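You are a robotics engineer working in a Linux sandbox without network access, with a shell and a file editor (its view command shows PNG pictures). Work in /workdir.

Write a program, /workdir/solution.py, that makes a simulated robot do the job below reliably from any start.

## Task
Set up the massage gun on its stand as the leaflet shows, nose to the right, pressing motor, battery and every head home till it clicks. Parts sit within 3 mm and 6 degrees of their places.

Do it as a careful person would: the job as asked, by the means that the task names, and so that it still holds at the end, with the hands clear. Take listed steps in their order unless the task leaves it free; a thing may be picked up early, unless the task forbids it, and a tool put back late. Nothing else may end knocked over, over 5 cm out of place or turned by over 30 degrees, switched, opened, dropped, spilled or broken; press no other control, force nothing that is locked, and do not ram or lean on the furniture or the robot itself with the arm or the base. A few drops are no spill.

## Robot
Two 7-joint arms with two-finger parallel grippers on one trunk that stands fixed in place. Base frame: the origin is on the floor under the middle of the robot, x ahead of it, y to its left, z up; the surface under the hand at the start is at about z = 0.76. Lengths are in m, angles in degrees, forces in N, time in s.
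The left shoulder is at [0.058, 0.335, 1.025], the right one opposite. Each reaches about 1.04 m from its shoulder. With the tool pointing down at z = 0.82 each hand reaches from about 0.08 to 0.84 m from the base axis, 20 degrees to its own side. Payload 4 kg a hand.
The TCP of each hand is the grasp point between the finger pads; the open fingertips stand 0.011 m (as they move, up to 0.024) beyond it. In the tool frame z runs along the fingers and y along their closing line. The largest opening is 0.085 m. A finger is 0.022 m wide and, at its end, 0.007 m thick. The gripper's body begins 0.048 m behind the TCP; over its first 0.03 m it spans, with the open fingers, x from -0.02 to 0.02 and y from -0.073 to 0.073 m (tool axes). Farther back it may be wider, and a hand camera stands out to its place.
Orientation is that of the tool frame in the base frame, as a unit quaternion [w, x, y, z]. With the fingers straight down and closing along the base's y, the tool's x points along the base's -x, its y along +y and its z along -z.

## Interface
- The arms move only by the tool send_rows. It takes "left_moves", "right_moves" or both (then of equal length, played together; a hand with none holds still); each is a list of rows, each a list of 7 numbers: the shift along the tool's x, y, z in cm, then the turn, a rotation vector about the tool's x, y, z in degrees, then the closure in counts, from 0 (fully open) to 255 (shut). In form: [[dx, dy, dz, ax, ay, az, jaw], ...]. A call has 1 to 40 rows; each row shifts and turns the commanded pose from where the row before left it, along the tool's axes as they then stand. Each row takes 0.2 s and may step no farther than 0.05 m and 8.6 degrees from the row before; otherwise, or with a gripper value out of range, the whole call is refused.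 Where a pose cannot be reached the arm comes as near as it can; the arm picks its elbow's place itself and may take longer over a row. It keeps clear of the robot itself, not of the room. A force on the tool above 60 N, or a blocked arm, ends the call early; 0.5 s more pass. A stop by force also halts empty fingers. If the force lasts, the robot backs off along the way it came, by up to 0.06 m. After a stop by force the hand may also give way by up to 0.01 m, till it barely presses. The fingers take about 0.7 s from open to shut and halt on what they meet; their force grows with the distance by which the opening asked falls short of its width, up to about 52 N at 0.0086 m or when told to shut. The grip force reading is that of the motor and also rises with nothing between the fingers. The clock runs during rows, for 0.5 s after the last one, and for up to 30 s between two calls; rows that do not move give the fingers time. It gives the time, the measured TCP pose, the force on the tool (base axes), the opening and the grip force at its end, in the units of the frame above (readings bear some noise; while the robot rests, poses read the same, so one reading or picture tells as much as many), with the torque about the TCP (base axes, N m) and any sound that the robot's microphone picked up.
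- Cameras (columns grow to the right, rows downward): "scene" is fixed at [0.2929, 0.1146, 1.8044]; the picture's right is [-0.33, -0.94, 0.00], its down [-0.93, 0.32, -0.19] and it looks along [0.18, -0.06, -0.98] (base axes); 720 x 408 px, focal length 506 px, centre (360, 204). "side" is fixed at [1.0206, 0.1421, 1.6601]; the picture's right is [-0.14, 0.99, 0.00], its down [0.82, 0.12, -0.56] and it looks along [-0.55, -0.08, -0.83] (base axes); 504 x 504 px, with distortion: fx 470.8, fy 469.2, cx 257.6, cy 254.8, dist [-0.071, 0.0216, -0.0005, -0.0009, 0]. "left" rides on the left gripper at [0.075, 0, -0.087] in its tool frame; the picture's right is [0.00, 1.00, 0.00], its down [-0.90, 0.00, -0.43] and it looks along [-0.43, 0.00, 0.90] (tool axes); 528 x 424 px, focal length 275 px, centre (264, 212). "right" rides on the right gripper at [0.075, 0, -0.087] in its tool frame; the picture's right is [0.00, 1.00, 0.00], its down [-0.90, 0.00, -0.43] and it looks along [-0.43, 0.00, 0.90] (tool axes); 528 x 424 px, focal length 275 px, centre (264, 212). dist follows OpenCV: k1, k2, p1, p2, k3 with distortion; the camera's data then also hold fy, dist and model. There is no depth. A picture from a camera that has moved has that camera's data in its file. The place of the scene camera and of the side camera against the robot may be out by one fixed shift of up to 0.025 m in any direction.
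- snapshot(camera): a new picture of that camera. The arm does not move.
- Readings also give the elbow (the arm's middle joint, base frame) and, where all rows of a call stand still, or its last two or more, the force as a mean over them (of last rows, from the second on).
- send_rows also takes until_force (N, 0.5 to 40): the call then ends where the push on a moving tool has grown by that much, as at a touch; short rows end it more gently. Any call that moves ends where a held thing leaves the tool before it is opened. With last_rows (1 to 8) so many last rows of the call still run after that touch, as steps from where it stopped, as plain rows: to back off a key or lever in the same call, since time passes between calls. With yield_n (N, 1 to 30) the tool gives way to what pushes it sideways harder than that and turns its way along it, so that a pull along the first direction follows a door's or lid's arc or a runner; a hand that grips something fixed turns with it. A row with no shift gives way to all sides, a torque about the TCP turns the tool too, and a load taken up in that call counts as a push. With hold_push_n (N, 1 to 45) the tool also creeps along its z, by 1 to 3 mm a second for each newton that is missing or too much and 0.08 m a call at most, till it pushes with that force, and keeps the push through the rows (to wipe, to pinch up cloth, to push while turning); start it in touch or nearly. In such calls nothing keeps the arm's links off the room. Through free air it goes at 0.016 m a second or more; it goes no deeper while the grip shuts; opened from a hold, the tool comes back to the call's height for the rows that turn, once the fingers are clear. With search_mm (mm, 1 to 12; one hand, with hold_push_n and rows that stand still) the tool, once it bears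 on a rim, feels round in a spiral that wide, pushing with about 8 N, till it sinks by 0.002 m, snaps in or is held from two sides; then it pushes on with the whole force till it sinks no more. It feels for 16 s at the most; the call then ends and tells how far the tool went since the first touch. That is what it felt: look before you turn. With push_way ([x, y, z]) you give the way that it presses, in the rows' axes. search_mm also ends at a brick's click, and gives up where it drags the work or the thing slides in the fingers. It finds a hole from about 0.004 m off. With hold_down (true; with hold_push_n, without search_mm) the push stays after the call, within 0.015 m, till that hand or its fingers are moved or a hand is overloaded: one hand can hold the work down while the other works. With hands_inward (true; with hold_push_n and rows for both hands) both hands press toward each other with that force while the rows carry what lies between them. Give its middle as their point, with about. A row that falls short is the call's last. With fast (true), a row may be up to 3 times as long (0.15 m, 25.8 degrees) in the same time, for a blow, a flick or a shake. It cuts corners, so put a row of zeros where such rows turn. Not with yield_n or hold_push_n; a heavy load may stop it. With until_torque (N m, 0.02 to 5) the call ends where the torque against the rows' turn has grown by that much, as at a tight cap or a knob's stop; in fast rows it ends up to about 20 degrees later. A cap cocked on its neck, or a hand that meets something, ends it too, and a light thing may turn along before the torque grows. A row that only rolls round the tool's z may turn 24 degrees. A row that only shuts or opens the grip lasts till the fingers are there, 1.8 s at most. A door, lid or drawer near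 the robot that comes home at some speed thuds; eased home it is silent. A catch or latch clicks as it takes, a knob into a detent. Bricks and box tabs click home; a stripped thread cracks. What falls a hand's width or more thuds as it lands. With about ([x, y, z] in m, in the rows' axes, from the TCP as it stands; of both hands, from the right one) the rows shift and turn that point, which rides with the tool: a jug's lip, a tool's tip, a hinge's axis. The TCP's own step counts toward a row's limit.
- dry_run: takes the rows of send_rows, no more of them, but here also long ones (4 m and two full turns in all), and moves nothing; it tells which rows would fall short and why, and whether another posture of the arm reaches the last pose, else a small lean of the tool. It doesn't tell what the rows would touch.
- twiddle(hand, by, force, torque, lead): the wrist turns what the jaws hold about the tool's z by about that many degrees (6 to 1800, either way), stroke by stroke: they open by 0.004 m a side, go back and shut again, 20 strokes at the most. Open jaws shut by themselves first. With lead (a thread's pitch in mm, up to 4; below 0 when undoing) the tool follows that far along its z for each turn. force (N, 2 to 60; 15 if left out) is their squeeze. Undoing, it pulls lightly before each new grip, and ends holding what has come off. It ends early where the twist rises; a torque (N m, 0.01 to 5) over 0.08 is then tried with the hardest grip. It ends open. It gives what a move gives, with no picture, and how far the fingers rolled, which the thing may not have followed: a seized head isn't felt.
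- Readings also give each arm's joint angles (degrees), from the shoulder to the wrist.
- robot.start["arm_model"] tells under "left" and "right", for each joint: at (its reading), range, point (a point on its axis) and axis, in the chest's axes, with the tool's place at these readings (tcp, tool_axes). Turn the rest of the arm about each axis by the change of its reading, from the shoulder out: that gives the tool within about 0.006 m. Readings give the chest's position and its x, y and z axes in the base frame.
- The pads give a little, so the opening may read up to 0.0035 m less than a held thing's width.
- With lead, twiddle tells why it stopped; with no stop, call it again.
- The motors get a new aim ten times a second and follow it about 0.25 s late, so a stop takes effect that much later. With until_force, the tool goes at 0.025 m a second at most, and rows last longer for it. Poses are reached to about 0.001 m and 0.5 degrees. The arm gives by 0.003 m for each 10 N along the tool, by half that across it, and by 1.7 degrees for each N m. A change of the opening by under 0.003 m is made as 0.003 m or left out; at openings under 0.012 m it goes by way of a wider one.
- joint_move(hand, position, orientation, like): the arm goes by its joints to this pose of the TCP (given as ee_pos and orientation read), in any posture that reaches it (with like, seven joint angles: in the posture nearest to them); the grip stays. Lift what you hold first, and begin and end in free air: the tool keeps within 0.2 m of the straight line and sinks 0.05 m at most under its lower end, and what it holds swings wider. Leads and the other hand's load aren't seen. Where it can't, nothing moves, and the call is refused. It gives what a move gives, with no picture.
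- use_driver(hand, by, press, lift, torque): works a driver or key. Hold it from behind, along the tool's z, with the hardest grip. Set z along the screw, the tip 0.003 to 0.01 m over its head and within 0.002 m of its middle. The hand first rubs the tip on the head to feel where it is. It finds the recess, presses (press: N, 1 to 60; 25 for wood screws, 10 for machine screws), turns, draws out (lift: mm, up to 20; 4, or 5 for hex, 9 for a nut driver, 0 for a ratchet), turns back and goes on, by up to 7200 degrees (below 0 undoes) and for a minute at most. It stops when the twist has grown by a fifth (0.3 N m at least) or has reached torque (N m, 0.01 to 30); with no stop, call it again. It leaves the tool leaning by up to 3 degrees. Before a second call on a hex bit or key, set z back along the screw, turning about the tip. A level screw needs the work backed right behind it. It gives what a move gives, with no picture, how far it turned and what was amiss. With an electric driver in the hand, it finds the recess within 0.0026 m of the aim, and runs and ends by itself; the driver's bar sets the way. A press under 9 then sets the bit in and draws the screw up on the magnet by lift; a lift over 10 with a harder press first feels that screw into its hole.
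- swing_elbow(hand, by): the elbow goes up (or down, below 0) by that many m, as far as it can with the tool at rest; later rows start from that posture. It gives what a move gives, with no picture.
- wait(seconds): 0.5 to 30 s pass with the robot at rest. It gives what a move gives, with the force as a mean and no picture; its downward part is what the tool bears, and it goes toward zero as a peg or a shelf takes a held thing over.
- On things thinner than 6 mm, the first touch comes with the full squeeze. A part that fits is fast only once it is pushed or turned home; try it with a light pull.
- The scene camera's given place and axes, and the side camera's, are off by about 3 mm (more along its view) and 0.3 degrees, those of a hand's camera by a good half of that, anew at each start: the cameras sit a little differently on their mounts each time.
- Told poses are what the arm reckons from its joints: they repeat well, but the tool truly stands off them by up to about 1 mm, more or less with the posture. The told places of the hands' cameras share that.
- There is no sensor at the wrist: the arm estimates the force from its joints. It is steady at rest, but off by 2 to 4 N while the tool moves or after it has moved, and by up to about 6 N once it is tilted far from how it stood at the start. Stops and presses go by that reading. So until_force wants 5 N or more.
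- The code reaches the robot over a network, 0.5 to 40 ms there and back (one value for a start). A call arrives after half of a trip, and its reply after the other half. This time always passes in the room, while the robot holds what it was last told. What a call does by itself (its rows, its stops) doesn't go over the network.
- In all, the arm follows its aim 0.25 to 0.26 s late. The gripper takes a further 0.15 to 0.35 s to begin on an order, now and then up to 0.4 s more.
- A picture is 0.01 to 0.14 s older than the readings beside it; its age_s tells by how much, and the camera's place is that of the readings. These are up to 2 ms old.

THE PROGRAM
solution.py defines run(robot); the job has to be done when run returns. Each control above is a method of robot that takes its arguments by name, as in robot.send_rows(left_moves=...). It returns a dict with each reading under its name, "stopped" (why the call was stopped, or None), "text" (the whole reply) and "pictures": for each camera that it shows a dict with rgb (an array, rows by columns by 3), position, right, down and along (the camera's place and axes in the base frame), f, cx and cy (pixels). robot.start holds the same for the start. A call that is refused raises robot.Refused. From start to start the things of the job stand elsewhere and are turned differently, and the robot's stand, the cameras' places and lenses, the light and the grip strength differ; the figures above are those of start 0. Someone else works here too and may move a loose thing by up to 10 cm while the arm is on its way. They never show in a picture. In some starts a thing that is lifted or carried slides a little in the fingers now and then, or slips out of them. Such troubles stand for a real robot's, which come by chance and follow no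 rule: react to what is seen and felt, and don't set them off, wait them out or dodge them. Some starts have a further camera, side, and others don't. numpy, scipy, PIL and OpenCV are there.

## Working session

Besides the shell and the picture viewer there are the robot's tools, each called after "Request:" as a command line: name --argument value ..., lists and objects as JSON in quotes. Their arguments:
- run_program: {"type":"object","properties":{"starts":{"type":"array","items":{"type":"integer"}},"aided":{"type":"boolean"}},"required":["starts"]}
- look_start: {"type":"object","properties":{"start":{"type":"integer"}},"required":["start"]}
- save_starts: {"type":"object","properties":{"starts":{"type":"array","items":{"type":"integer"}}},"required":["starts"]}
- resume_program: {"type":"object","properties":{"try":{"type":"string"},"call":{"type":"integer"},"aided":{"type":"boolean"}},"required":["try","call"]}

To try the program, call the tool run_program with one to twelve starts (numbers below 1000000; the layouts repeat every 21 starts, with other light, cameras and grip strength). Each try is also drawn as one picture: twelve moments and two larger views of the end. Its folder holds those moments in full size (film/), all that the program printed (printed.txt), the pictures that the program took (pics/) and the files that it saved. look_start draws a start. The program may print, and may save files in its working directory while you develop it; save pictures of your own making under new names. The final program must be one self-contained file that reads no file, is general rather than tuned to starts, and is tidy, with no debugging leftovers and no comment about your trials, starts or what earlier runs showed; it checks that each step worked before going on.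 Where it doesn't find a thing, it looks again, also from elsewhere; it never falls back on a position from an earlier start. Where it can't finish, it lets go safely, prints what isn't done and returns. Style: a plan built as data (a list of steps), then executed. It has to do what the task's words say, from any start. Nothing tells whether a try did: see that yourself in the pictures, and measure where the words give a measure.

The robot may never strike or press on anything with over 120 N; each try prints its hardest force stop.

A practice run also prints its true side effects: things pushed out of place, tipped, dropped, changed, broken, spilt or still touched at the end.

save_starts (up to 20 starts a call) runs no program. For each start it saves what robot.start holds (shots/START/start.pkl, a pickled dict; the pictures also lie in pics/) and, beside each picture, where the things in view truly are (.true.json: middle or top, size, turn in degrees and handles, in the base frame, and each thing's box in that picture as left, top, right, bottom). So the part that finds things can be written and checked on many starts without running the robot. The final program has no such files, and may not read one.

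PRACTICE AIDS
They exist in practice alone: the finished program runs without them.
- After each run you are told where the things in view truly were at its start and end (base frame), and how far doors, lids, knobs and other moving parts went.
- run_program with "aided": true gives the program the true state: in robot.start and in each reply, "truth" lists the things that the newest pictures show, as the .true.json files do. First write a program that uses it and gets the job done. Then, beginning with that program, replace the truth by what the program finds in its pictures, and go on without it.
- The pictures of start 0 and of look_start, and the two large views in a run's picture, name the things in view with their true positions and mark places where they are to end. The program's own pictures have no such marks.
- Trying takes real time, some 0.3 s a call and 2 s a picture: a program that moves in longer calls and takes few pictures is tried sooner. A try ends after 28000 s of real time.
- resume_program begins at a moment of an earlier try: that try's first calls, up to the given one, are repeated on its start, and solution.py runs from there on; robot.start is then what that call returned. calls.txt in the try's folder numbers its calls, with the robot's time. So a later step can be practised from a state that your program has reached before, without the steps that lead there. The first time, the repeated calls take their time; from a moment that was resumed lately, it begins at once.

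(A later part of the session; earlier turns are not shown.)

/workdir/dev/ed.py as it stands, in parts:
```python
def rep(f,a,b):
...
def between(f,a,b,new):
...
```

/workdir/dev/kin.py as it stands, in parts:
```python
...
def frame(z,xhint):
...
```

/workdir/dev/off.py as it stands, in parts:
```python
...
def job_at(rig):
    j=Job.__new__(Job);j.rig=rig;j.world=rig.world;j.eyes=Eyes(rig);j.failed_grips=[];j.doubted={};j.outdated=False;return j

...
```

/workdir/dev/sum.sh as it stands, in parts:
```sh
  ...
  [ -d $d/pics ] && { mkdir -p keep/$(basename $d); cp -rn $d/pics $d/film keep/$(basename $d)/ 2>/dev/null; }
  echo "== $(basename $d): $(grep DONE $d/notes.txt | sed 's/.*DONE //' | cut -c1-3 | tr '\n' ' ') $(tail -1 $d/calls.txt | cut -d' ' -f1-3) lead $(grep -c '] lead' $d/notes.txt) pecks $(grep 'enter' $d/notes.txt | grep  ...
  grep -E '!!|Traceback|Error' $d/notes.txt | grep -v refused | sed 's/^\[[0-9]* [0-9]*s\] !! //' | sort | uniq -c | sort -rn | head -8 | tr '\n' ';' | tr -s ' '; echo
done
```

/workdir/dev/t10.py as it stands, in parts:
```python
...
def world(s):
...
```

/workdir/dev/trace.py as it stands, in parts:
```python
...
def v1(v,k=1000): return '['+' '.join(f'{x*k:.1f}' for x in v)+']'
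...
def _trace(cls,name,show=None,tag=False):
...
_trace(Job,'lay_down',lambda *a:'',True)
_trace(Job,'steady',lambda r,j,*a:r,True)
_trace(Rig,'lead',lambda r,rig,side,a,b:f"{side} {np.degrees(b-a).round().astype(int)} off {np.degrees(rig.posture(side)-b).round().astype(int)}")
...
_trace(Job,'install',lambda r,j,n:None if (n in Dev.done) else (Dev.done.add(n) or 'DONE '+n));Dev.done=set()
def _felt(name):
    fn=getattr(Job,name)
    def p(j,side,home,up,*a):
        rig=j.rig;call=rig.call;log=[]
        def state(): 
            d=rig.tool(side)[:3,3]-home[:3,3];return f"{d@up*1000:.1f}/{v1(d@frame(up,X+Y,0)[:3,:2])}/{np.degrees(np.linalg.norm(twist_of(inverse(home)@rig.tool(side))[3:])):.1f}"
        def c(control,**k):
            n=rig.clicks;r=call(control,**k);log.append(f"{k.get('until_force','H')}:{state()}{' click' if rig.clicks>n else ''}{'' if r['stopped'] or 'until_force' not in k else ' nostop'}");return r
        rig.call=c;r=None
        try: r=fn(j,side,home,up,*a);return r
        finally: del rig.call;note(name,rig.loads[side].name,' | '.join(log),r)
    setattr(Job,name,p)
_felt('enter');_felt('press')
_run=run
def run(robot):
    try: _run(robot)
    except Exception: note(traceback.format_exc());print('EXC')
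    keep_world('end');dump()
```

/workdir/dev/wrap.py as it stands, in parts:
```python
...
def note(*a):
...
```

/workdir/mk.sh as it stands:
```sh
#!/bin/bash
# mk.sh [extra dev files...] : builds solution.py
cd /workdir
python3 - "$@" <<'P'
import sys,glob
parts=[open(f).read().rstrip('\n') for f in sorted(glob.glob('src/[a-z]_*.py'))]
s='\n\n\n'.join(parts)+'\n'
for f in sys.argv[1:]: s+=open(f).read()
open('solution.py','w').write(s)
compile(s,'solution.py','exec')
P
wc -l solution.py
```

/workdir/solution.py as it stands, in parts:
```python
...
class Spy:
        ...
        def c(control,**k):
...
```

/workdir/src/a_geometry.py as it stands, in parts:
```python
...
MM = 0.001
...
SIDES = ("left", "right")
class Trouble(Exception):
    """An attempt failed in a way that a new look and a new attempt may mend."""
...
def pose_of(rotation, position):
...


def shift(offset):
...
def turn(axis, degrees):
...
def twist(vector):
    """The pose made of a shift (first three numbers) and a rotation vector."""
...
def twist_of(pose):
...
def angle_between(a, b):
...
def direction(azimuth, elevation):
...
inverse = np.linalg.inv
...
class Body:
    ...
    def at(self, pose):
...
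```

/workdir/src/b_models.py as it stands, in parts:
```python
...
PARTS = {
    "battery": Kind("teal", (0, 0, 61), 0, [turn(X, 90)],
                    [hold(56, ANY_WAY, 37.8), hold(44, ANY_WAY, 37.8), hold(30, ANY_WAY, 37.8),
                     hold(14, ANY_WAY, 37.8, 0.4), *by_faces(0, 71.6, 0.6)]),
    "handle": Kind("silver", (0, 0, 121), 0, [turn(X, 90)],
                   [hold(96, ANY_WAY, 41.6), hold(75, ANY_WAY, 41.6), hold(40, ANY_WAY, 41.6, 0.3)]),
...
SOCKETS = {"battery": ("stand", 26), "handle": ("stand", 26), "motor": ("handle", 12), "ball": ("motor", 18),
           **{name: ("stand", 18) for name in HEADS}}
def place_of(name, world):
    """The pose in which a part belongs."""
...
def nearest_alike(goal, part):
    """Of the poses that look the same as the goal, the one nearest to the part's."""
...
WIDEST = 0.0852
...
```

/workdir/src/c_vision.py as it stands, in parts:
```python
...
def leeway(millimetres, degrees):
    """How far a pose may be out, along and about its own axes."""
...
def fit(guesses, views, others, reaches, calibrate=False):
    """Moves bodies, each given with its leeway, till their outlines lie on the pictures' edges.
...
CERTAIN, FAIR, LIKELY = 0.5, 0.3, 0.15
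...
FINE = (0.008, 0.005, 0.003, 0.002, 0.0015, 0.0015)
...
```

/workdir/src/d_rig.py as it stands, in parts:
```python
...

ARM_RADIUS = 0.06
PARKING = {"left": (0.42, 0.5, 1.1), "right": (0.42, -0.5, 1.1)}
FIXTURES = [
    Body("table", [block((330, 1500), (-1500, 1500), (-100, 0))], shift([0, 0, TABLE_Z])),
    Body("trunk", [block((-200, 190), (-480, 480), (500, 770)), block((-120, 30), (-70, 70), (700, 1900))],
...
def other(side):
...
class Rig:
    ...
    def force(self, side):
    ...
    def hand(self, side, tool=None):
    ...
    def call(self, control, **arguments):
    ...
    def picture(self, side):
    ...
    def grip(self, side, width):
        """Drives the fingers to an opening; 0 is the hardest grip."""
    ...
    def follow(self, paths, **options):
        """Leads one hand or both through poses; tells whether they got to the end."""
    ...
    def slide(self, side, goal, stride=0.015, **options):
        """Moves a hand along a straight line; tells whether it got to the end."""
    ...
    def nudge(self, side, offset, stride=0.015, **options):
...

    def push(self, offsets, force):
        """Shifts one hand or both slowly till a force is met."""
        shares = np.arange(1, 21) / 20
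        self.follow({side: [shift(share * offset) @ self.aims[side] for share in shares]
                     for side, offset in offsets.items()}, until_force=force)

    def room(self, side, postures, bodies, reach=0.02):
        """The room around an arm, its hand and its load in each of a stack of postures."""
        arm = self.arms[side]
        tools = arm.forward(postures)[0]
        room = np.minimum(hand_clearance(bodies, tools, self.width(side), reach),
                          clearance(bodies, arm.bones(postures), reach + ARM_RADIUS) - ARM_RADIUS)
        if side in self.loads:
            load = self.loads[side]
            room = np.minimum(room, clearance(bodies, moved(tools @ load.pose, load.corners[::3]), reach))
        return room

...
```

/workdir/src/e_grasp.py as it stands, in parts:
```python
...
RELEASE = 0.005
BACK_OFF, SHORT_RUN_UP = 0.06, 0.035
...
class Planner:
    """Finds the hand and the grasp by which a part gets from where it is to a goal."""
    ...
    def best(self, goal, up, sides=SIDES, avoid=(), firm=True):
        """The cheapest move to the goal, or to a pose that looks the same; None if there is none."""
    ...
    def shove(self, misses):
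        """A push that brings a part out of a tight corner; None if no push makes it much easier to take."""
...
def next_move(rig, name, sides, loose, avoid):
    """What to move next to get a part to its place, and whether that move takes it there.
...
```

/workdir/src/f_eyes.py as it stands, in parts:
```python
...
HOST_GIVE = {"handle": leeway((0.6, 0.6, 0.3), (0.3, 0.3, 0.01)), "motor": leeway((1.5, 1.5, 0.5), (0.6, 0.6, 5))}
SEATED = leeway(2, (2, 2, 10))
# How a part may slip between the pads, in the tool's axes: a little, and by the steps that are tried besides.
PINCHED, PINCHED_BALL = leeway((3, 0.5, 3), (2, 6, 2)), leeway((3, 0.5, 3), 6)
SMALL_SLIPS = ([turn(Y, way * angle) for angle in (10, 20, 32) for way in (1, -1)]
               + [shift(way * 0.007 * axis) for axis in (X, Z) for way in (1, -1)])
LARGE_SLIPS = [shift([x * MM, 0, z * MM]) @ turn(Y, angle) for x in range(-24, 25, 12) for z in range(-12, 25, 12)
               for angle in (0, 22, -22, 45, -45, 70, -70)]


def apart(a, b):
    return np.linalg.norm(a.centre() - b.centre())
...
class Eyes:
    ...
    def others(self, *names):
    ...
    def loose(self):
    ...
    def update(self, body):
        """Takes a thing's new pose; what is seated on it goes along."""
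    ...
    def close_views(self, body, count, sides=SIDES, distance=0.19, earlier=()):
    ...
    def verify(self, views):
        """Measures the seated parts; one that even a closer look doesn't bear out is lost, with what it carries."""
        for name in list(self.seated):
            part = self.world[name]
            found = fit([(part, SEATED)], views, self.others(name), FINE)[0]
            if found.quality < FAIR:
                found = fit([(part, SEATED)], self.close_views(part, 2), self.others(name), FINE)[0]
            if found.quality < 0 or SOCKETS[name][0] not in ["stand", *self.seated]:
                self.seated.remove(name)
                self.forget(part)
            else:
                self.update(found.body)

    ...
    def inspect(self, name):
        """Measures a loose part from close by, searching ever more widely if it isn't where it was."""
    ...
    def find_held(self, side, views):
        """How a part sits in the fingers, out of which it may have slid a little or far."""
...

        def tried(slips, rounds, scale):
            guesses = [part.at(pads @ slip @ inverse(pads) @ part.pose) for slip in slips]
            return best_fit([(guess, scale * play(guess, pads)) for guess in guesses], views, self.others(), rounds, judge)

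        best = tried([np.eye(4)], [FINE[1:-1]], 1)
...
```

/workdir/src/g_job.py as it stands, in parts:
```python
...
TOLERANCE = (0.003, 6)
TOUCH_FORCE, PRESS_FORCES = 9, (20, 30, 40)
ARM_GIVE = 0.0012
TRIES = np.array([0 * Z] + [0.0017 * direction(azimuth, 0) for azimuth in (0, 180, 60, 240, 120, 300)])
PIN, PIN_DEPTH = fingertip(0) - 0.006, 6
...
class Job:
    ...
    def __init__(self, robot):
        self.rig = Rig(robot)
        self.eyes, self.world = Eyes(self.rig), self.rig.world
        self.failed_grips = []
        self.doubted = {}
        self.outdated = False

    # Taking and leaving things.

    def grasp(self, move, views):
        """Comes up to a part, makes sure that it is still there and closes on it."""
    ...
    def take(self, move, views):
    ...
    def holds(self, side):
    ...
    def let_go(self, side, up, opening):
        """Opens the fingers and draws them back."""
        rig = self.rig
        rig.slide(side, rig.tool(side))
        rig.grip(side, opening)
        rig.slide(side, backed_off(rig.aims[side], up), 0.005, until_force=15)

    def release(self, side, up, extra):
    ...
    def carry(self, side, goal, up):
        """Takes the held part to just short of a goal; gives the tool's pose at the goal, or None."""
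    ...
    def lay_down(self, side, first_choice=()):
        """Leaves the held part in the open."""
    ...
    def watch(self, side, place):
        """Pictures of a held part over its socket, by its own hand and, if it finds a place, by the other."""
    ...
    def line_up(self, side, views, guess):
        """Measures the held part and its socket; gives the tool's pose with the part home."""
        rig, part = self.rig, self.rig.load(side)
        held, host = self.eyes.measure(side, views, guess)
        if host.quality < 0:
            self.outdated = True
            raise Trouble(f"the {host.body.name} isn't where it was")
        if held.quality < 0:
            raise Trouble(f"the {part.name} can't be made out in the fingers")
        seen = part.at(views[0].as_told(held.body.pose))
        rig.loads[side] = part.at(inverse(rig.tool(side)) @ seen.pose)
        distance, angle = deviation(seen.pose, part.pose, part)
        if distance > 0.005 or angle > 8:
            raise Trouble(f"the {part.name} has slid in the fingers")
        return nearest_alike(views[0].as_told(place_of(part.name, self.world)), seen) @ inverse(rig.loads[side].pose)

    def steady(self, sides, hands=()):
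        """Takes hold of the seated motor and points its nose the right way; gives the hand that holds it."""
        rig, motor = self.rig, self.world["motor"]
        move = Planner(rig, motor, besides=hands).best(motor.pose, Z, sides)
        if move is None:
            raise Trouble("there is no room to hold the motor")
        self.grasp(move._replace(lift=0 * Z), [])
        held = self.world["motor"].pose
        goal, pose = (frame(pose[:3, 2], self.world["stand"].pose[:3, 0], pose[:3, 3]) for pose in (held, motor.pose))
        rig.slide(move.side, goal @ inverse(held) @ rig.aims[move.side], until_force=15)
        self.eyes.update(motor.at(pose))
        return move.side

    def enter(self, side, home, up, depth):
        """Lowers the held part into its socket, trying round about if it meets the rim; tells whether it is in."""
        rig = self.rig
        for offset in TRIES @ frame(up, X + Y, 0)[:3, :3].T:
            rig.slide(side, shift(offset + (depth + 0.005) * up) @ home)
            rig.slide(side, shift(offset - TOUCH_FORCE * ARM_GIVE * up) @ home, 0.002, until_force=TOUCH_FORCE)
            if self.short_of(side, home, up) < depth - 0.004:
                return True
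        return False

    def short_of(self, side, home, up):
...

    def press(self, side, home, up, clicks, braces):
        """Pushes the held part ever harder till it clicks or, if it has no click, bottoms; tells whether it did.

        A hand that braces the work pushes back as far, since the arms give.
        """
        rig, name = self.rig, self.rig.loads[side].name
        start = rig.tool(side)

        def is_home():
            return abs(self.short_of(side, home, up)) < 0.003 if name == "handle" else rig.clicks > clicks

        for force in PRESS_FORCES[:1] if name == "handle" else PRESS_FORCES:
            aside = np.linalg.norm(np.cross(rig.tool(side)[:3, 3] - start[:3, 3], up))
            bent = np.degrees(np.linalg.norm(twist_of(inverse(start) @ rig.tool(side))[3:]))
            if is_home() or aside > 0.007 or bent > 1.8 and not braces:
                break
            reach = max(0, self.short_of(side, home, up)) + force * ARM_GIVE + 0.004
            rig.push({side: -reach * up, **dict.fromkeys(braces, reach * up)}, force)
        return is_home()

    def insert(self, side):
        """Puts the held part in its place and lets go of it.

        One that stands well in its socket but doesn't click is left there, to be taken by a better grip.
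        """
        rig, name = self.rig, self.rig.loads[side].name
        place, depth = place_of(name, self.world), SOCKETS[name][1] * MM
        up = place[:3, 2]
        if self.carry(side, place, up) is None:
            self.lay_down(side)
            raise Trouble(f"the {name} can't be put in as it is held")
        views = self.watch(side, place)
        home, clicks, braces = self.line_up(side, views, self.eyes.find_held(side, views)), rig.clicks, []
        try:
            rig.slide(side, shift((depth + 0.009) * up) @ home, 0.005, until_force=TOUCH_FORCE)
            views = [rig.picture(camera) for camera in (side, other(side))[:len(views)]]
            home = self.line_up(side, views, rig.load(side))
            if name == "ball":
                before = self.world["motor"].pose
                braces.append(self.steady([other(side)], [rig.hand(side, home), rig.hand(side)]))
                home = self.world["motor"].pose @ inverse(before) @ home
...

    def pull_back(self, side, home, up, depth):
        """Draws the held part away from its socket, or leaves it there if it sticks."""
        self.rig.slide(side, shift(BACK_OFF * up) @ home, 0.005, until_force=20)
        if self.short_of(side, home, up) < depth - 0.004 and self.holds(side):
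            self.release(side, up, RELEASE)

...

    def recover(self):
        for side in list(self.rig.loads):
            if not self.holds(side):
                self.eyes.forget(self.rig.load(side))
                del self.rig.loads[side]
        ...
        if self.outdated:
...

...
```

```bash
cd /workdir; cp -r src src_bak5; cat src/e_grasp.py
```

```text
# -------------------------------------------------------- choosing a grasp

BITES = {0.014: 0.0, 0.009: 0.12, 0.005: 0.35, 0.002: 0.7}
OPENINGS = {0.02: 0.0, 0.012: 0.25, 0.007: 0.7}
RELEASE = 0.005
BACK_OFF, SHORT_RUN_UP = 0.06, 0.035
EASY, HARD = 2.7, 5.0

Style = namedtuple("Style", "grips usable width cost firm")
Move = namedtuple("Move", "cost name side grip width opening run_up lift goal")
Shove = namedtuple("Shove", "cost name side tool offset")
# The tool's poses with the tips of the shut fingers at the origin.
POKES = np.array([frame(direction(azimuth, lean - 90), direction(heading, 0), 0) @ shift(-fingertip(0) * Z)
                  for azimuth, lean in [(0, 0), *itertools.product(range(0, 360, 45), [22])]
                  for heading in range(0, 360, 30)])


@functools.lru_cache(maxsize=None)
def styles(name):
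    """The ways to hold a part. Each has the tool's pose in the part for every turn about its axis."""
    part = [Body(name, part_solids(name), np.eye(4))]
    found = []
    for spot in PARTS[name].holds:
        for tilt, bite in itertools.product(spot.tilts, BITES):
            grip = spot.pose @ turn(Y, 180 + tilt) @ shift((bite - fingertip(spot.width)) * Z)
            grips = np.array([turn(Z, angle) @ grip for angle in spot.spins])
            tested = grips if PARTS[name].symmetry else grips[:1]
            usable = np.min([hand_clearance(part, tested @ shift(error * MM), spot.width + 2 * MM, MM)
                             for error in (X + Z, Z - X)], axis=0) > 0.3 * MM
            if usable.any():
                cost = spot.cost + BITES[bite] + 0.2 * (min(abs(tilt), 90) / 55) ** 2
                found.append(Style(grips, usable, spot.width, cost, spot.firm))
    return sorted(found, key=lambda style: style.cost)


def backed_off(tools, up, distance=BACK_OFF):
    """Tool poses drawn back between the fingers' own way and `up`, with no sideways shift."""
    closing = tools[..., :3, 1]
    way = up - closing * np.sum(up * closing, -1, keepdims=True) - tools[..., :3, 2]
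    backed = tools.copy()
    backed[..., :3, 3] += distance * unit(way)
    return backed


def is_seated(part, bodies):
    """Whether a part reaches into a hole or over a peg, so that it only comes off along its axis."""
    return clearance(bodies, moved(part.pose, [0, 0, 0.002])[None], 0.005) < -0.005


def lift_for(part, bodies):
    """The shift that frees a part."""
    if is_seated(part, bodies):
        return BACK_OFF * part.pose[:3, 2]
    ways = np.array([Z] + [direction(azimuth, 65) for azimuth in range(0, 360, 45)])
    shares = np.array([0.012, 0.025, 0.04, 0.06])
    points = moved(part.pose, part.corners) + (ways[:, None] * shares[:, None])[:, :, None]
    room = np.minimum(clearance(bodies, points), 0.2 * shares).sum(1)
    return BACK_OFF * ways[np.argmax(room + 0.001 * ways[:, 2])]


def tightness(room, least):
    return np.where(room < least, np.inf, 1.5 * np.maximum(0, 1 - room / 0.008) ** 2)


class Planner:
    """Finds the hand and the grasp by which a part gets from where it is to a goal."""

    def __init__(self, rig, part, without=(), besides=()):
        self.rig, self.part = rig, part
        self.bodies = rig.things((part.name, *without)) + list(besides)
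        self.lift = lift_for(part, self.bodies)
        self.picks = {}

    def strains(self, *tool_stacks):
        """For each side: postures for the first poses, and the worst strain over all the nearby ones."""
        found = {}
        for side, arm in self.rig.arms.items():
            postures, strain = arm.postures(np.concatenate(tool_stacks))
            count = len(tool_stacks[0])
            found[side] = postures[:count], 0.5 * strain.reshape(len(tool_stacks), count, -1).max(0)
        return found

    def room(self, room, checks):
        """Brings each grip's room down to the least around the hand at (poses, opening) pairs."""
        room = np.array(room, float)
        for tools, width in checks:
            live = room > 0
            if live.any():
                room[live] = np.minimum(room[live], hand_clearance(self.bodies, tools[live], width, 0.01))
        return room

    def first_sieve(self, tools, width):
        """Full room for the poses that the fingers fit into and that don't point up, none for the others."""
        fits = tools[:, 2, 2] < 0.2
        if fits.any():
            fits[fits] = clearance(self.bodies, moved(tools[fits], hand_model(round(width / MM))[1][::4]), MM) > 0
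        return np.where(fits, 0.01, 0)

    def pick(self, index):
        """For one style: the openings and run-ups to come with, and each side's postures and costs."""
        if index not in self.picks:
            style = styles(self.part.name)[index]
            tools = self.part.pose @ style.grips
            above, lifted = backed_off(tools, Z), shift(self.lift) @ tools
            openings = np.minimum(style.width + np.array(list(OPENINGS)), WIDEST)
            shut = self.room(self.first_sieve(tools, style.width) * style.usable,
                             [(shift(share * self.lift) @ tools, style.width) for share in (0, 0.3, 0.6)])
            shut[self.room(0.01 * (shut > 0), [(lifted, style.width)]) < 0.004] = 0
            cramped = self.room(0.01 * (shut > 0), [(above, openings[0])]) < 0.004
            near = self.room(0.01 * (shut > 0) * cramped, [(backed_off(tools, Z, SHORT_RUN_UP), openings[1])])
            shut[cramped & (near < 0.004)] = 0
            costs = np.array([cost + 0.8 * cramped + tightness(self.room(shut, [
                (backed_off(tools, Z, back), opening) for back in (0, 0.012, 0.03)]), 0.0008)
                for opening, cost in zip(openings, OPENINGS.values())])
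            strains = self.strains(tools, above, lifted) if np.isfinite(costs).any() else {}
            self.picks[index] = (openings[costs.argmin(0)], np.where(cramped, SHORT_RUN_UP, BACK_OFF)), {
                side: (postures, strain + costs.min(0)[:, None] + 0.3 * self.rig.effort(side, postures))
                for side, (postures, strain) in strains.items() if np.isfinite(strain + costs.min(0)[:, None]).any()}
        return self.picks[index]

    def put(self, grips, width, goal, up, slack=0.0):
        """For each side, the postures and costs of setting the part down at the goal with some grips."""
        tools, width = shift(slack * up) @ goal @ grips, width - slack
        hover, away = shift(BACK_OFF * up) @ tools, backed_off(tools, up)
        loose = min(width + RELEASE, WIDEST)
        room = self.room(self.first_sieve(tools, width),
                         [(backed_off(tools, up, back), loose) for back in (0, 0.012, 0.03)]
                         + [(shift(rise * up) @ tools, width) for rise in (0.012, 0.03)])
        room[self.room(0.01 * (room > 0), [(hover, width), (away, loose)]) < 0.005] = 0
        strains = self.strains(hover, tools, away) if room.max() > 0 else {}
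        return {side: (postures, strain + tightness(room, 0.0003)[:, None])
                for side, (postures, strain) in strains.items()}

    def best(self, goal, up, sides=SIDES, avoid=(), firm=True):
        """The cheapest move to the goal, or to a pose that looks the same; None if there is none."""
        symmetry = PARTS[self.part.name].symmetry
        best = None
        for index, style in enumerate(styles(self.part.name)):
            if best and style.cost + 0.5 > best.cost:
                break
            (openings, run_ups), picks = self.pick(index)
            able = [side for side in sides if side in picks and (style.firm or not firm)]
            puts = self.put(style.grips, style.width, goal, up) if able else {}
            if not puts:
                continue
            count = len(style.grips)
            apart = (np.arange(count)[:, None] - np.arange(count)) * 360 / count
            mismatch = np.where(apart % symmetry == 0, 0, np.inf) if symmetry else np.zeros_like(apart)
            tools = self.part.pose @ style.grips
            for tried in avoid:
                mismatch[np.abs(tools - tried)[:, :3, :3].max((1, 2)) < 0.1] += 0.7
            for side in able:
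                (start, start_cost), (end, end_cost) = (
                    (postures[np.arange(count), costs.argmin(1)], costs.min(1))
                    for postures, costs in (picks[side], puts[side]))
                costs = (style.cost + start_cost[:, None] + end_cost + mismatch
                         + 0.8 * self.rig.effort(side, end, start[:, None]))
                i, j = np.unravel_index(costs.argmin(), costs.shape)
                if costs[i, j] < (best.cost if best else np.inf):
                    best = Move(costs[i, j], self.part.name, side, style.grips[i], style.width, openings[i],
                                run_ups[i], self.lift, goal @ style.grips[j] @ inverse(style.grips[i]))
        return best

    def setting(self, side, goal, up):
        """The handiest tool pose that sets the held part down at the goal or one alike; None if there is none."""
        grip = inverse(self.rig.loads[side].pose)
        grips = np.array([turn(Z, angle) @ grip for angle in range(0, 360, PARTS[self.part.name].symmetry or 15)])
        puts = self.put(grips, self.rig.width(side), goal, up, slack=1.5 * MM)
        if not puts:
            return None
        postures, costs = puts[side]
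        costs = (costs + 0.5 * self.rig.effort(side, postures)).min(1)
        return goal @ grips[costs.argmin()] if np.isfinite(costs.min()) else None

    def pick_cost(self):
        """What the easiest grasp costs, wherever the part is to go."""
        least = np.inf
        for index, style in enumerate(styles(self.part.name)):
            if style.cost < least:
                least = min([least, *(style.cost + costs.min() for _, costs in self.pick(index)[1].values())])
        return least

    def poke(self, offset):
        """The handiest way for shut fingers to push the part by an offset; None if there is none."""
        spot = moved(self.part.pose, np.array(PARTS[self.part.name].patch) * MM)
        rises = np.repeat([-0.003, 0.003, 0.008], len(POKES))
        tools = np.tile(shift(spot) @ POKES, (3, 1, 1))
        tools[:, 2, 3] += rises
        meets = touches = hand_clearance([self.part], tools, 0, MM) < -0.004
        for _ in range(16):
            tools[touches, :3, 3] -= 0.004 * unit(offset)
            touches = np.minimum(*(hand_clearance([self.part], backed_off(tools, Z, back), 0, 0.003)
                                   for back in (0, 0.015))) < 0.002
        room = self.room(0.01 * (meets & ~touches), [(shift(share * offset) @ backed_off(tools, Z, back), 0)
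                                                     for share in (0, 0.5, 1) for back in (0, 0.02, BACK_OFF)])
        strains = self.strains(tools, backed_off(tools, Z), shift(offset) @ tools) if room.max() > 0 else {}
        costs = {side: (strain + 0.3 * self.rig.effort(side, postures)).min(1) + tightness(room, 0.001) + 30 * rises
                 for side, (postures, strain) in strains.items()}
        return cheapest(Shove(cost.min(), self.part.name, side, tools[cost.argmin()], offset)
                        for side, cost in costs.items() if np.isfinite(cost.min()))

    def shove(self, misses):
        """A push that brings a part out of a tight corner; None if no push makes it much easier to take."""
        board, present = self.rig.world["board"], self.pick_cost() + 0.6 * misses
        if present < 2.2 or self.part.pose[2, 2] > 0.9:
            return None
        points = moved(self.part.pose, self.part.corners) + 0.003 * Z
        walls = [body for body in self.bodies[1:] if body is not board] + [Body("holders", board.solids[1:], board.pose)]
        offsets = [length * direction(azimuth, 0) for azimuth in range(0, 360, 20) for length in (0.02, 0.035, 0.06)]
        least = min(0, clearance(self.bodies, points[None])[0]) - MM
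        offsets = [offset for offset in offsets if moved(inverse(board.pose), self.part.centre() + offset)[1] > -0.12
                   and clearance(self.bodies, points + np.linspace(0.2, 1, 5)[:, None, None] * offset).min() > least]
        offsets.sort(key=lambda offset: 0.15 * np.linalg.norm(offset) - clearance(walls, (points + offset)[None], 0.025)[0])
        shoves = []
        for poke in itertools.islice(filter(None, map(self.poke, offsets)), 6):
            after = Planner(self.rig, self.part.at(shift(poke.offset) @ self.part.pose)).pick_cost()
            shoves += [poke._replace(cost=after + 0.4 * poke.cost)] if after < present - 1 else []
        return cheapest(shoves)

    def rests(self, makeshift=False):
        """Poses in which the part can be left in the open, the handiest first; makeshift ones needn't last."""
        name, board = self.part.name, self.rig.world["board"]
        floors = [body for body in self.bodies if body.name in ("board", "stand")]
        rim = np.array([0.04 * direction(azimuth, 0) for azimuth in range(0, 360, 45)])
        spots = []
        for u, v in itertools.product(range(-220, 500, 20), range(-60, 81, 20)):
            spot = ground(moved(board.pose, [u * MM, v * MM, 0.1]), floors)
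            room = clearance(self.bodies[1:], spot + np.array([[[0, 0, 0.02]]]) + rim + 0.1 * Z * np.arange(2)[:, None, None],
                             0.06)
            level = all(abs(ground(spot + offset + 0.1 * Z, floors)[2] - spot[2]) < MM for offset in rim)
            if level and spot[2] < board.pose[2, 3] + 0.02 and room.min() > 0:
                spots.append((np.linalg.norm(spot - self.part.centre()) - 6 * room.sum(), *spot))
        chosen = []
        for _, *spot in sorted(spots):
            if all(np.linalg.norm(np.subtract(spot, earlier)) > 0.1 for earlier in chosen):
                chosen.append(spot)
        upright = [np.eye(4)] if name in WELLS and self.part.pose[2, 2] > 0.9 else []
        attitudes = upright + [turn(Z, heading + 90) @ PARTS[name].rests[0] for heading in (180, 225, 135, 270, 90)]
        if makeshift:
            attitudes = [turn(Z, angle) @ attitude for angle in (0, 45, -45, 90, -90)
                         for attitude in (pose_of(self.part.pose[:3, :3], 0), np.eye(4))]
        for spot, attitude in itertools.product(chosen[:3], attitudes):
            foot = [*moved(attitude, self.part.middle)[:2], moved(attitude, self.part.corners)[:, 2].min()]
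            yield shift(np.subtract(spot, foot)) @ attitude

    def detour(self, sides, avoid):
        """The cheapest move to a rest in the open from which the part gets to its place."""
        best, feasible = None, 0
        for rest in self.rests() if np.isfinite(self.pick_cost()) else []:
            first = self.best(rest, Z, SIDES, avoid, firm=False)
            if first is None or best and first.cost > best.cost:
                continue
            place = place_of(self.part.name, self.rig.world)
            second = Planner(self.rig, self.part.at(rest)).best(place, place[:3, 2], sides) if sides else first
            feasible += second is not None
            cost = first.cost + (second.cost if second else 10)
            if best is None or cost < best.cost:
                best = first._replace(cost=cost)
            if feasible == 3 or second and second.cost < 1.2:
                break
        return best


def cheapest(moves):
    return min((move for move in moves if move), key=lambda move: move.cost, default=None)


def next_move(rig, name, sides, loose, avoid):
    """What to move next to get a part to its place, and whether that move takes it there.

    It is the part itself, if need be after a shove or by way of a rest in the open, or a loose one that is in the way.
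    """
    part, place = rig.world[name], place_of(name, rig.world)

    def options(planner):
        direct = planner.best(place, place[:3, 2], sides, avoid)
        return direct, planner.detour(sides, avoid) if direct is None or direct.cost > EASY else None

    planner = Planner(rig, part)
    direct, detour = options(planner)
    move = cheapest([direct, detour and detour._replace(cost=detour.cost + 0.3)])
    if move is None or move.cost > HARD:
        for blocker in (rig.world[other_name] for other_name in loose if other_name != name):
            if np.linalg.norm(blocker.centre() - part.centre()) < 0.13:
                freed = cheapest(options(Planner(rig, part, [blocker.name])))
                aside = freed and Planner(rig, blocker).detour((), avoid)
                move = cheapest([move, aside and aside._replace(cost=aside.cost + freed.cost)])
    if move is None or move.cost > EASY and move.name == name:
        move = planner.shove(len(avoid)) or move
    return move, move is not None and move is direct
```

```bash
cd /workdir; grep -n "thumb" runs/019_start13/notes.txt | cut -c1-260; echo; grep -n "thumb" runs/019_start5/notes.txt | cut -c1-260; grep -n "def leeway" -A8 src/*.py; grep -n "def best_fit" -A14 src/c_vision.py; cat dev/t21.py
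```

```text
5:[18 35s] locate thumb q0.69 err[-0.6 2.2 2.4] t0/0
60:[344 830s] locate thumb q0.75 err[0.1 0.8 1.0] t0/0
88:[470 1052s] locate thumb q0.83 err[-2.1 0.1 0.2] t0/0
97:[514 1130s] locate thumb q0.76 err[0.6 1.3 -0.1] t0/0
99:[514 1130s] next_move thumb direct r1.0 p45 z44 w21+20
100:[522 1144s] grasp thumb w20.7/21 err[0.7 2.0 -0.2] t0/1
103:[535 1164s] measure thumb n2 q0.51 host0.54 chg 0.8mm 1.4deg off[-1.3 -1.5 60.0] 1.4deg err[0.3 1.3 0.2] t2/1
104:[540 1168s] measure thumb n2 q0.33 host0.58 chg 1.2mm 1.5deg off[-0.6 0.2 27.0] 1.5deg err[1.2 0.9 0.1] t2/1
105:[542 1171s] enter thumb H:22.3/[-0.7 0.3]/0.2 | 9:12.0/[-0.4 0.7]/0.4 True
106:[544 1176s] press thumb 20:4.3/[-0.7 0.4]/0.7 | 30:0.2/[0.1 0.2]/0.3 click True
107:[547 1182s] install DONE thumb
159:[818 1566s] verify battery:1.1mm 0.7deg handle:1.8mm 0.4deg motor:1.3mm 0.8deg ball:1.3mm 0.3deg fork:1.0mm 2.3deg wedge:0.3mm 3.8deg thumb:1.1mm 0.8deg bullet:1.6mm 0.2deg flat:1.2mm 0.7deg

5:[18 35s] locate thumb q0.42 err[-0.5 1.3 0.5] t1/0
55:[225 427s] locate thumb q0.73 err[0.0 -1.0 0.6] t1/0
75:[315 600s] locate thumb q0.73 err[-0.8 -1.0 -0.1] t0/0
84:[360 674s] locate thumb q0.78 err[-1.0 -0.8 0.1] t0/0
86:[360 674s] next_move thumb direct r1.4 p45 z44 w21+20
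87:[371 698s] grasp thumb w20.7/21 err[-0.8 -0.7 0.5] t1/0
92:[387 725s] measure thumb n2 q0.55 host0.66 chg 1.8mm 1.4deg off[-3.1 0.8 59.8] 1.3deg err[-0.9 0.0 -0.4] t1/1
93:[392 730s] measure thumb n2 q0.41 host0.65 chg 0.4mm 0.7deg off[-0.6 0.4 27.8] 0.7deg err[0.1 -0.0 -0.3] t1/1
94:[394 734s] enter thumb H:23.5/[-0.4 -0.5]/0.2 | 9:11.6/[0.7 0.4]/0.2 True
95:[397 742s] press thumb 20:4.8/[0.4 0.2]/0.7 | 30:4.0/[0.8 0.0]/0.6 | 40:-0.4/[-0.0 -0.3]/1.1 click True
96:[400 747s] install DONE thumb
126:[569 1060s] verify battery:0.8mm 0.4deg handle:1.4mm 0.5deg motor:0.5mm 0.6deg ball:1.1mm 0.8deg fork:1.3mm 1.0deg wedge:1.2mm 1.4deg thumb:1.2mm 3.5deg cushion:1.2mm 0.4deg bullet:1.7mm 1.1deg flat:1.0mm 0.2deg
src/c_vision.py:201:def leeway(millimetres, degrees):
src/c_vision.py-202-    """How far a pose may be out, along and about its own axes."""
src/c_vision.py-203-    return np.diag(np.r_[np.broadcast_to(millimetres, 3) * MM, np.radians(np.broadcast_to(degrees, 3))])
src/c_vision.py-204-
src/c_vision.py-205-
src/c_vision.py-206-FREE, UPRIGHT, STEADY = leeway(15, 25), leeway((15, 15, 2), (1, 1, 25)), leeway((3, 3, 0.3), (0.1, 0.1, 1))
src/c_vision.py-207-ARM_ERROR, MOUNT_ERROR = leeway(0.6, 0.08), leeway(2, 0.2)
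src/c_vision.py-208-Fit = namedtuple("Fit", "body evidence quality")
src/c_vision.py-209-
265:def best_fit(guesses, views, others, rounds=(COARSE, FINE), judge=lambda found: found):
266-    """The fit that the pictures bear out best among several guesses at one thing."""
267-    fits = []
268-    for reaches in rounds:
269-        fits = [(judge(fit([guess], views, others, reaches)[0]), guess[1]) for guess in guesses]
270-        fits.sort(key=lambda pair: -pair[0].evidence)
271-        guesses = [(found.body, give) for found, give in fits[:5]]
272-    return fits[0][0] if fits else None
273-
274-
275-CELL = 0.005
276-NEARBY = 0.16
277-GRID = np.stack(np.meshgrid(np.arange(0.35, 1.1, CELL), np.arange(-0.75, 0.8, CELL), [0.0], indexing="ij"), -1)[:, :, 0]
278-
279-
exec(open('/workdir/dev/off.py').read())
# shows in-hand measurements at given calls: run:call ...
ims=[]
for arg in sys.argv[1:]:
 run,c=arg.split(':');c=int(c)
 rig,V,L=load(run,True)
 for i,v in enumerate(V):
    if v.side in v.l['loads'] and abs(v.l['call']-c)<3:
        views=[v]+[w for w in V[i+1:i+2] if w.side!=v.side and w.l['loads']]
        for w in views[::-1]: at_view(rig,w,L)
        if len(views)>1: rig.now=views[1].l['now']
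        e=Eyes(rig);part=rig.load(v.side);pads=rig.pads(v.side)
        guesses=[part.at(pads@slip@inverse(pads)@part.pose) for slip in [np.eye(4),*SMALL_SLIPS]]
        fits=[fit([(g,play(g,pads))],views,e.others(),FINE[1:-1])[0] for g in guesses]
        print(v.l['call'],[(round(f.evidence),round(deviation(f.body.pose,part.pose,part)[1])) for f in fits])
        f,h=e.measure(v.side,views,e.find_held(v.side,views));b=f.body;d=deviation(v.as_told(b.pose),part.pose,part)
        print(v.l['call'],part.name,len(views),f"q{f.quality:.2f} host{h.quality:.2f} chg {d[0]*1000:.1f} {d[1]:.1f}",err(b,views[-1].l['truth']))
        for w in views:
            half=int(0.07*w.focal/np.linalg.norm(w.eye-b.centre()));ims.append(cv2.resize(draw(w,[b],e.others(),zoom=200/half,half=half),(400,400)))
sheet(ims,4)
```

```bash
cd /workdir; cat dev/ed.py; cat > /tmp/e.py <<'EOF'
exec(open('dev/ed.py').read())
# --- rig: servo push
between(D,'    def push(self, offsets, force):','    def room(self, side','''    def push(self, offsets, tracks):
        """Shifts one hand or both a little, making up for how far the arms' give has taken them off their tracks."""
        paths = {}
        for side, offset in offsets.items():
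            tool, aim = self.tool(side), self.aims[side]
            error = np.r_[tracks[side][:3, 3] - tool[:3, 3], twist_of(tracks[side] @ inverse(tool))[3:]]
            most = np.linalg.norm(offset) * SWERVE
            amends = twist(np.clip(error - np.clip(error, -SLACK, SLACK), -most, most))
            paths[side] = [pose_of(amends[:3, :3] @ aim[:3, :3], aim[:3, 3] + amends[:3, 3] + offset)]
        return self.follow(paths, until_force=35)

    def relax(self, *sides):
        """Takes the force off some hands, which stay where they are."""
        self.follow({side: between(self.aims[side], self.tool(side), np.arange(1, 6) / 5) for side in sides})

''')
rep(D,'''ARM_RADIUS = 0.06
''','''ARM_RADIUS = 0.06
# How far a pushing hand may stray unheeded, and how far it is led back for each metre of the push (m and rad).
SLACK, SWERVE = np.repeat([0.0005, 0.008], 3), np.repeat([0.7, 4.0], 3)
''')
rep(J,'TOUCH_FORCE, PRESS_FORCES = 9, (20, 30, 40)\nARM_GIVE = 0.0012\n','TOUCH_FORCE, SETTING_FORCE, PRESS_FORCE = 9, 15, 51\nLEAST_GIVE, MOST_GIVE = 0.00015, 0.0012\n')
rep(J,'TOUCH_FORCE * ARM_GIVE','TOUCH_FORCE * MOST_GIVE')
rep(J,'''        rig.slide(side, rig.tool(side))
        rig.grip(side, opening)''','''        rig.relax(side)
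        rig.grip(side, opening)''')
rep(J,'''                rig.slide(side, rig.tool(side))
                rig.nudge(side, BACK_OFF * Z, 0.005)''','''                rig.relax(side)
                rig.nudge(side, BACK_OFF * Z, 0.005)''')
between(J,'    def press(self, side, home, up, clicks, braces):','    def pull_back(','''    def press(self, side, home, up, clicks, braces):
        """Pushes the held part ever harder till it clicks or, if it has no click, bottoms; tells whether it did.

        A hand that braces the work pushes back as far, since the arms give.
        """
        rig, silent = self.rig, self.rig.loads[side].name == "handle"
        tracks = {hand: rig.tool(hand) for hand in (side, *braces)}

        def is_home():
            return abs(self.short_of(side, home, up)) < 0.003 if silent else rig.clicks > clicks

        for _ in range(40):
            reserve = (SETTING_FORCE if silent else PRESS_FORCE) - max(np.linalg.norm(rig.force(hand)) for hand in tracks)
            tracks[side] = shift(self.short_of(side, tracks[side], up) * up) @ tracks[side]
            astray = max(np.linalg.norm(rig.tool(hand)[:3, 3] - track[:3, 3]) for hand, track in tracks.items())
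            if is_home() or reserve < 0 or astray > 0.007 or self.short_of(side, home, up) < -0.008:
                break
            step = min(0.003, (reserve + 7) * LEAST_GIVE)
            if not rig.push({side: -step * up, **dict.fromkeys(braces, step * up)}, tracks):
                break
        rig.relax(*tracks)
        return is_home()

    def drive(self, side, home, clicks):
        """Gets the held part into its socket, presses it home and lets go of it.

        One that stands well in its socket but doesn't click is left there, to be taken by another grip.
        """
        rig, name, braces = self.rig, self.rig.loads[side].name, []
        up, depth = place_of(name, self.world)[:3, 2], SOCKETS[name][1] * MM
        try:
            if name == "ball":
                before = self.world["motor"].pose
                braces.append(self.steady([other(side)], [rig.hand(side, home), rig.hand(side)],
                                          aim=self.short_of(side, home, up) > depth))
                home, up = self.world["motor"].pose @ inverse(before) @ home, place_of(name, self.world)[:3, 2]
            if self.short_of(side, home, up) > depth and not self.enter(side, home, up, depth):
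                raise Trouble(f"the {name} doesn't find its way in")
            is_home = self.press(side, home, up, clicks, braces)
            if is_home or self.short_of(side, home, up) < depth / 2:
                self.release(side, up, RELEASE)
            if not is_home:
                raise Trouble(f"the {name} doesn't go home")
        except Trouble:
            if side in rig.loads:
                self.pull_back(side, home, up, depth, 20 if braces or name != "ball" else 5)
            raise
        finally:
            for brace in braces:
                self.let_go(brace, Z, WIDEST)
        self.accept(name)

    def accept(self, name):
        """Takes note that a part is home."""
        self.homed.add(name)
        self.eyes.seated.append(name)
        self.eyes.update(self.world[name].at(nearest_alike(place_of(name, self.world), self.world[name])))

    def insert(self, side):
        """Takes the held part to its socket, lines it up and drives it home."""
        rig, name = self.rig, self.rig.loads[side].name
        place, depth = place_of(name, self.world), SOCKETS[name][1] * MM
        up = place[:3, 2]
        if self.carry(side, place, up) is None:
            self.lay_down(side)
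            raise Trouble(f"the {name} can't be put in as it is held")
        views = self.watch(side, place)
        home, clicks = self.line_up(side, views, self.eyes.find_held(side, views)), rig.clicks
        try:
            rig.slide(side, shift((depth + 0.009) * up) @ home, 0.005, until_force=TOUCH_FORCE)
            views = [rig.picture(camera) for camera in (side, other(side))[:len(views)]]
            home = self.line_up(side, views, rig.load(side))
        except Trouble:
            self.pull_back(side, home, up, depth, 20)
            raise
        self.drive(side, home, clicks)

    def drive_in_place(self, name, sides, views):
        """Takes hold of a part that sticks in its socket, and drives it home from there."""
        rig, part, place = self.rig, self.world[name], place_of(name, self.world)
        move = Planner(rig, part).best(part.pose, place[:3, 2], sides, self.failed_grips)
        if move is None:
            raise Trouble(f"no grasp gets at the {name}")
        self.grasp(move._replace(lift=0 * Z), views)
        self.failed_grips.append(rig.tool(move.side))
        part = self.world.pop(name)
        rig.loads[move.side] = part.at(inverse(move.grip))
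        self.drive(move.side, shift(place[:3, 3] - part.pose[:3, 3]) @ rig.tool(move.side), rig.clicks)

''')
between(J,'    def pull_back(','    def recover(','''    def pull_back(self, side, home, up, depth, force):
        """Draws the held part away from its socket, or leaves it there if it sticks."""
        self.rig.slide(side, shift(BACK_OFF * up) @ home, 0.005, until_force=force)
        if self.short_of(side, home, up) < depth - 0.004 and self.holds(side):
            self.release(side, up, RELEASE)

    def advance(self, name):
        """One move towards getting a part home."""
        for side, load in list(self.rig.loads.items()):
            if load.name == name and self.offers < 2:
                self.offers += 1
                return self.insert(side)
            self.lay_down(side)
        self.offers = 0
        views = self.eyes.inspect(name)
        sides = SIDES if name != "ball" else ["right" if self.world["motor"].pose[1, 0] < 0 else "left"]
        part, place = self.world[name], place_of(name, self.world)
        if np.linalg.norm(part.pose[:3, 3] - place[:3, 3]) < 0.016 and angle_between(part.pose[:3, 2], place[:3, 2]) < 20:
            if name in self.homed:
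                return self.eyes.seated.append(name)
            if name == "ball":
                return self.drive_in_place(name, sides, views)
        move, direct = next_move(self.rig, name, sides, self.eyes.loose(), self.failed_grips)
        if move is None:
            raise Trouble(f"no grasp gets at the {name}")
        if isinstance(move, Shove):
            return self.shove(move)
        self.take(move, views if move.name == name else self.eyes.inspect(move.name))
        return self.insert(move.side) if direct else self.lay_down(move.side, [move.goal])

''')
rep(J,'''        self.outdated = False

    # Taking''','''        self.outdated = False
        self.homed = set()
        self.offers = 0

    # Taking''')
rep(J,'''    def steady(self, sides, hands=()):
        """Takes hold of the seated motor and points its nose the right way; gives the hand that holds it."""''','''    def steady(self, sides, hands=(), aim=True):
        """Takes hold of the seated motor and may point its nose the right way; gives the hand that holds it."""''')
rep(J,'''        held = self.world["motor"].pose
        goal, pose = (frame(pose[:3, 2], self.world["stand"].pose[:3, 0], pose[:3, 3]) for pose in (held, motor.pose))
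        rig.slide(move.side, goal @ inverse(held) @ rig.aims[move.side], until_force=15)
        self.eyes.update(motor.at(pose))''','''        held, heading = self.world["motor"].pose, self.world["stand"].pose[:3, 0]
        if aim:
            goal, pose = (frame(pose[:3, 2], heading, pose[:3, 3]) for pose in (held, motor.pose))
            rig.slide(move.side, goal @ inverse(held) @ rig.aims[move.side], until_force=15)
        self.eyes.update(motor.at(pose) if aim else motor)''')
rep(J,'if held.quality < 0:','if held.quality < -0.2:')
rep(F,'''            found = fit([(part, SEATED)], views, self.others(name), FINE)[0]
            if found.quality < FAIR:
                found = fit([(part, SEATED)], self.close_views(part, 2), self.others(name), FINE)[0]''','''            give = leeway(2, (2, 2, 10 if PARTS[name].symmetry else 0.01))
            found = fit([(part, give)], views, self.others(name), FINE)[0]
            if found.quality < FAIR:
                found = fit([(part, give)], self.close_views(part, 2), self.others(name), FINE)[0]''')
rep(F,'SEATED = leeway(2, (2, 2, 10))\n','')
rep(F,'''        def tried(slips, rounds, scale):
            guesses = [part.at(pads @ slip @ inverse(pads) @ part.pose) for slip in slips]''','''        def tried(slips, rounds, scale):
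            guesses = [part.at(pads @ slip @ inverse(pads) @ part.pose) for slip in slips]
            if part.name == "ball" and slips is SMALL_SLIPS:
                guesses += [part.at(part.pose @ roll) for roll in ROLLS]''')
rep(F,'''               for angle in (0, 22, -22, 45, -45, 70, -70)]
''','''               for angle in (0, 22, -22, 45, -45, 70, -70)]
ROLLS = [shift(0.053 * Z) @ turn(direction(azimuth, 0), angle) @ shift(-0.053 * Z)
         for angle, spacing in ((14, 60), (30, 30), (48, 30)) for azimuth in range(0, 360, spacing)]
''')
EOF
python3 /tmp/e.py; grep -n "SEATED" src/*; OMP_NUM_THREADS=1 python3 dev/t21.py 019_start11:307
```

```text
def rep(f,a,b):
    s=open(f).read(); assert s.count(a)==1,(f,a,s.count(a)); open(f,'w').write(s.replace(a,b))
def between(f,a,b,new):
    s=open(f).read(); i=s.index(a); j=s.index(b,i) if b else len(s); open(f,'w').write(s[:i]+new+s[j:])
A,B,C,D,G,F,J=['/workdir/src/'+n+'.py' for n in ('a_geometry','b_models','c_vision','d_rig','e_grasp','f_eyes','g_job')]Traceback (most recent call last):
  File "/workdir/dev/t21.py", line 14, in <module>
    fits=[fit([(g,play(g,pads))],views,e.others(),FINE[1:-1])[0] for g in guesses]
          ~~~^^^^^^^^^^^^^^^^^^^^^^^^^^^^^^^^^^^^^^^^^^^^^^^^
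  File "/workdir/src/c_vision.py", line 228, in fit
    edges = find_edges(body, view, others + bodies[:b] + bodies[b + 1:], reach)
  File "/workdir/src/c_vision.py", line 182, in find_edges
    loose_match[paints == paint] = likeness(colours[paints == paint], paint, SLACK)
                                   ~~~~~~~~^^^^^^^^^^^^^^^^^^^^^^^^^^^^^^^^^^^^^^^^
  File "/workdir/src/c_vision.py", line 27, in likeness
    (value - darkest * (1 - 2.5 * slack)) / 0.12, (brightest + slack - value) / 0.16]
     ~~~~~~^~~~~~~~~~~~~~~~~~~~~~~~~~~~~
ValueError: operands could not be broadcast together with shapes (38,35) (6,) 
```

```bash
cd /workdir; sed -i 's/SLACK/UNHEEDED/g' src/d_rig.py; cat > dev/dups.py <<'EOF'
import ast,collections
t=ast.parse(open('/workdir/solution.py').read());c=collections.Counter()
for n in t.body:
    if isinstance(n,(ast.FunctionDef,ast.ClassDef)): c[n.name]+=1
    if isinstance(n,ast.Assign):
        for x in n.targets:
            for y in ast.walk(x):
                if isinstance(y,ast.Name): c[y.id]+=1
print('dups',[k for k,v in c.items() if v>1])
used=collections.Counter(n.id for n in ast.walk(t) if isinstance(n,ast.Name) and isinstance(n.ctx,ast.Load))
attrs=collections.Counter(n.attr for n in ast.walk(t) if isinstance(n,ast.Attribute))
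print('unused',[k for k in c if not used[k] and k!='run'])
print('unused methods',[m.name for n in t.body if isinstance(n,ast.ClassDef) for m in n.body if isinstance(m,ast.FunctionDef) and not attrs[m.name] and not m.name.startswith('__')])
import builtins
print('long',[i+1 for i,l in enumerate(open('/workdir/solution.py')) if len(l)>121])
EOF
./mk.sh; python3 dev/dups.py; OMP_NUM_THREADS=1 python3 dev/t21.py 019_start11:307
```

```text
2257 solution.py
dups []
unused []
unused methods ['face', 'mend', 'withdraw', 'check']
long [283, 966, 1472, 1477, 1492, 1595, 1775, 1791, 1933, 1993, 2087]
307 [(22, 3), (19, 8), (28, 12), (23, 19), (33, 17), (23, 30), (34, 32), (15, 4), (-1, 2), (11, 3), (5, 4)]
307 ball 2 q0.65 host0.46 chg 8.1 32.1 err[-0.87  0.91  0.6 ] tilt62.4/58
```

```bash
cd /workdir; cat > /tmp/e.py <<'EOF'
exec(open('dev/ed.py').read())
T='/workdir/dev/trace.py'
between(T,'def _felt(name):','_run=run','''def _felt(name):
    fn=getattr(Job,name)
    def p(j,side,home,up,*a):
        rig=j.rig;call=rig.call;log=[];br=a[1] if name=='press' else [];b0={b:rig.tool(b) for b in br}
        def state(): 
            d=rig.tool(side)[:3,3]-home[:3,3];s=f"{d@up*1000:.1f}/{v1(d@frame(up,X+Y,0)[:3,:2])}/{np.degrees(np.linalg.norm(twist_of(inverse(home)@rig.tool(side))[3:])):.1f}"
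            for b in br: s+=f" B{np.linalg.norm(rig.force(b)):.0f}{v1(rig.tool(b)[:3,3]-b0[b][:3,3])}/{np.degrees(np.linalg.norm(twist_of(inverse(b0[b])@rig.tool(b))[3:])):.1f}"
            return s
        def c(control,**k):
            n=rig.clicks;r=call(control,**k);log.append(f"F{rig.force(side)@up:.0f},{np.linalg.norm(rig.force(side)):.0f}:{state()}{' click' if rig.clicks>n else ''}{' STOP' if r['stopped'] else ''}");return r
        rig.call=c;r=None
        try: r=fn(j,side,home,up,*a);return r
        finally: del rig.call;note(name,rig.loads[side].name,' | '.join(log),r)
    setattr(Job,name,p)
_felt('enter');_felt('press')
_trace(Job,'drive_in_place',lambda *a:'',True)
''')
rep(T,"_trace(Job,'steady',lambda r,j,*a:r,True)","_trace(Job,'steady',lambda r,j,*a,**k:r,True)")
rep('/workdir/dev/off.py','j.outdated=False;','j.outdated=False;j.homed=set();j.offers=0;')
EOF
python3 /tmp/e.py; sed -i "s/grep -c 'H:.\*H:'/grep -c '|.*|.*|'/" dev/sum.sh; ./mk.sh dev/wrap.py dev/trace.py
```

```text
2385 solution.py
```

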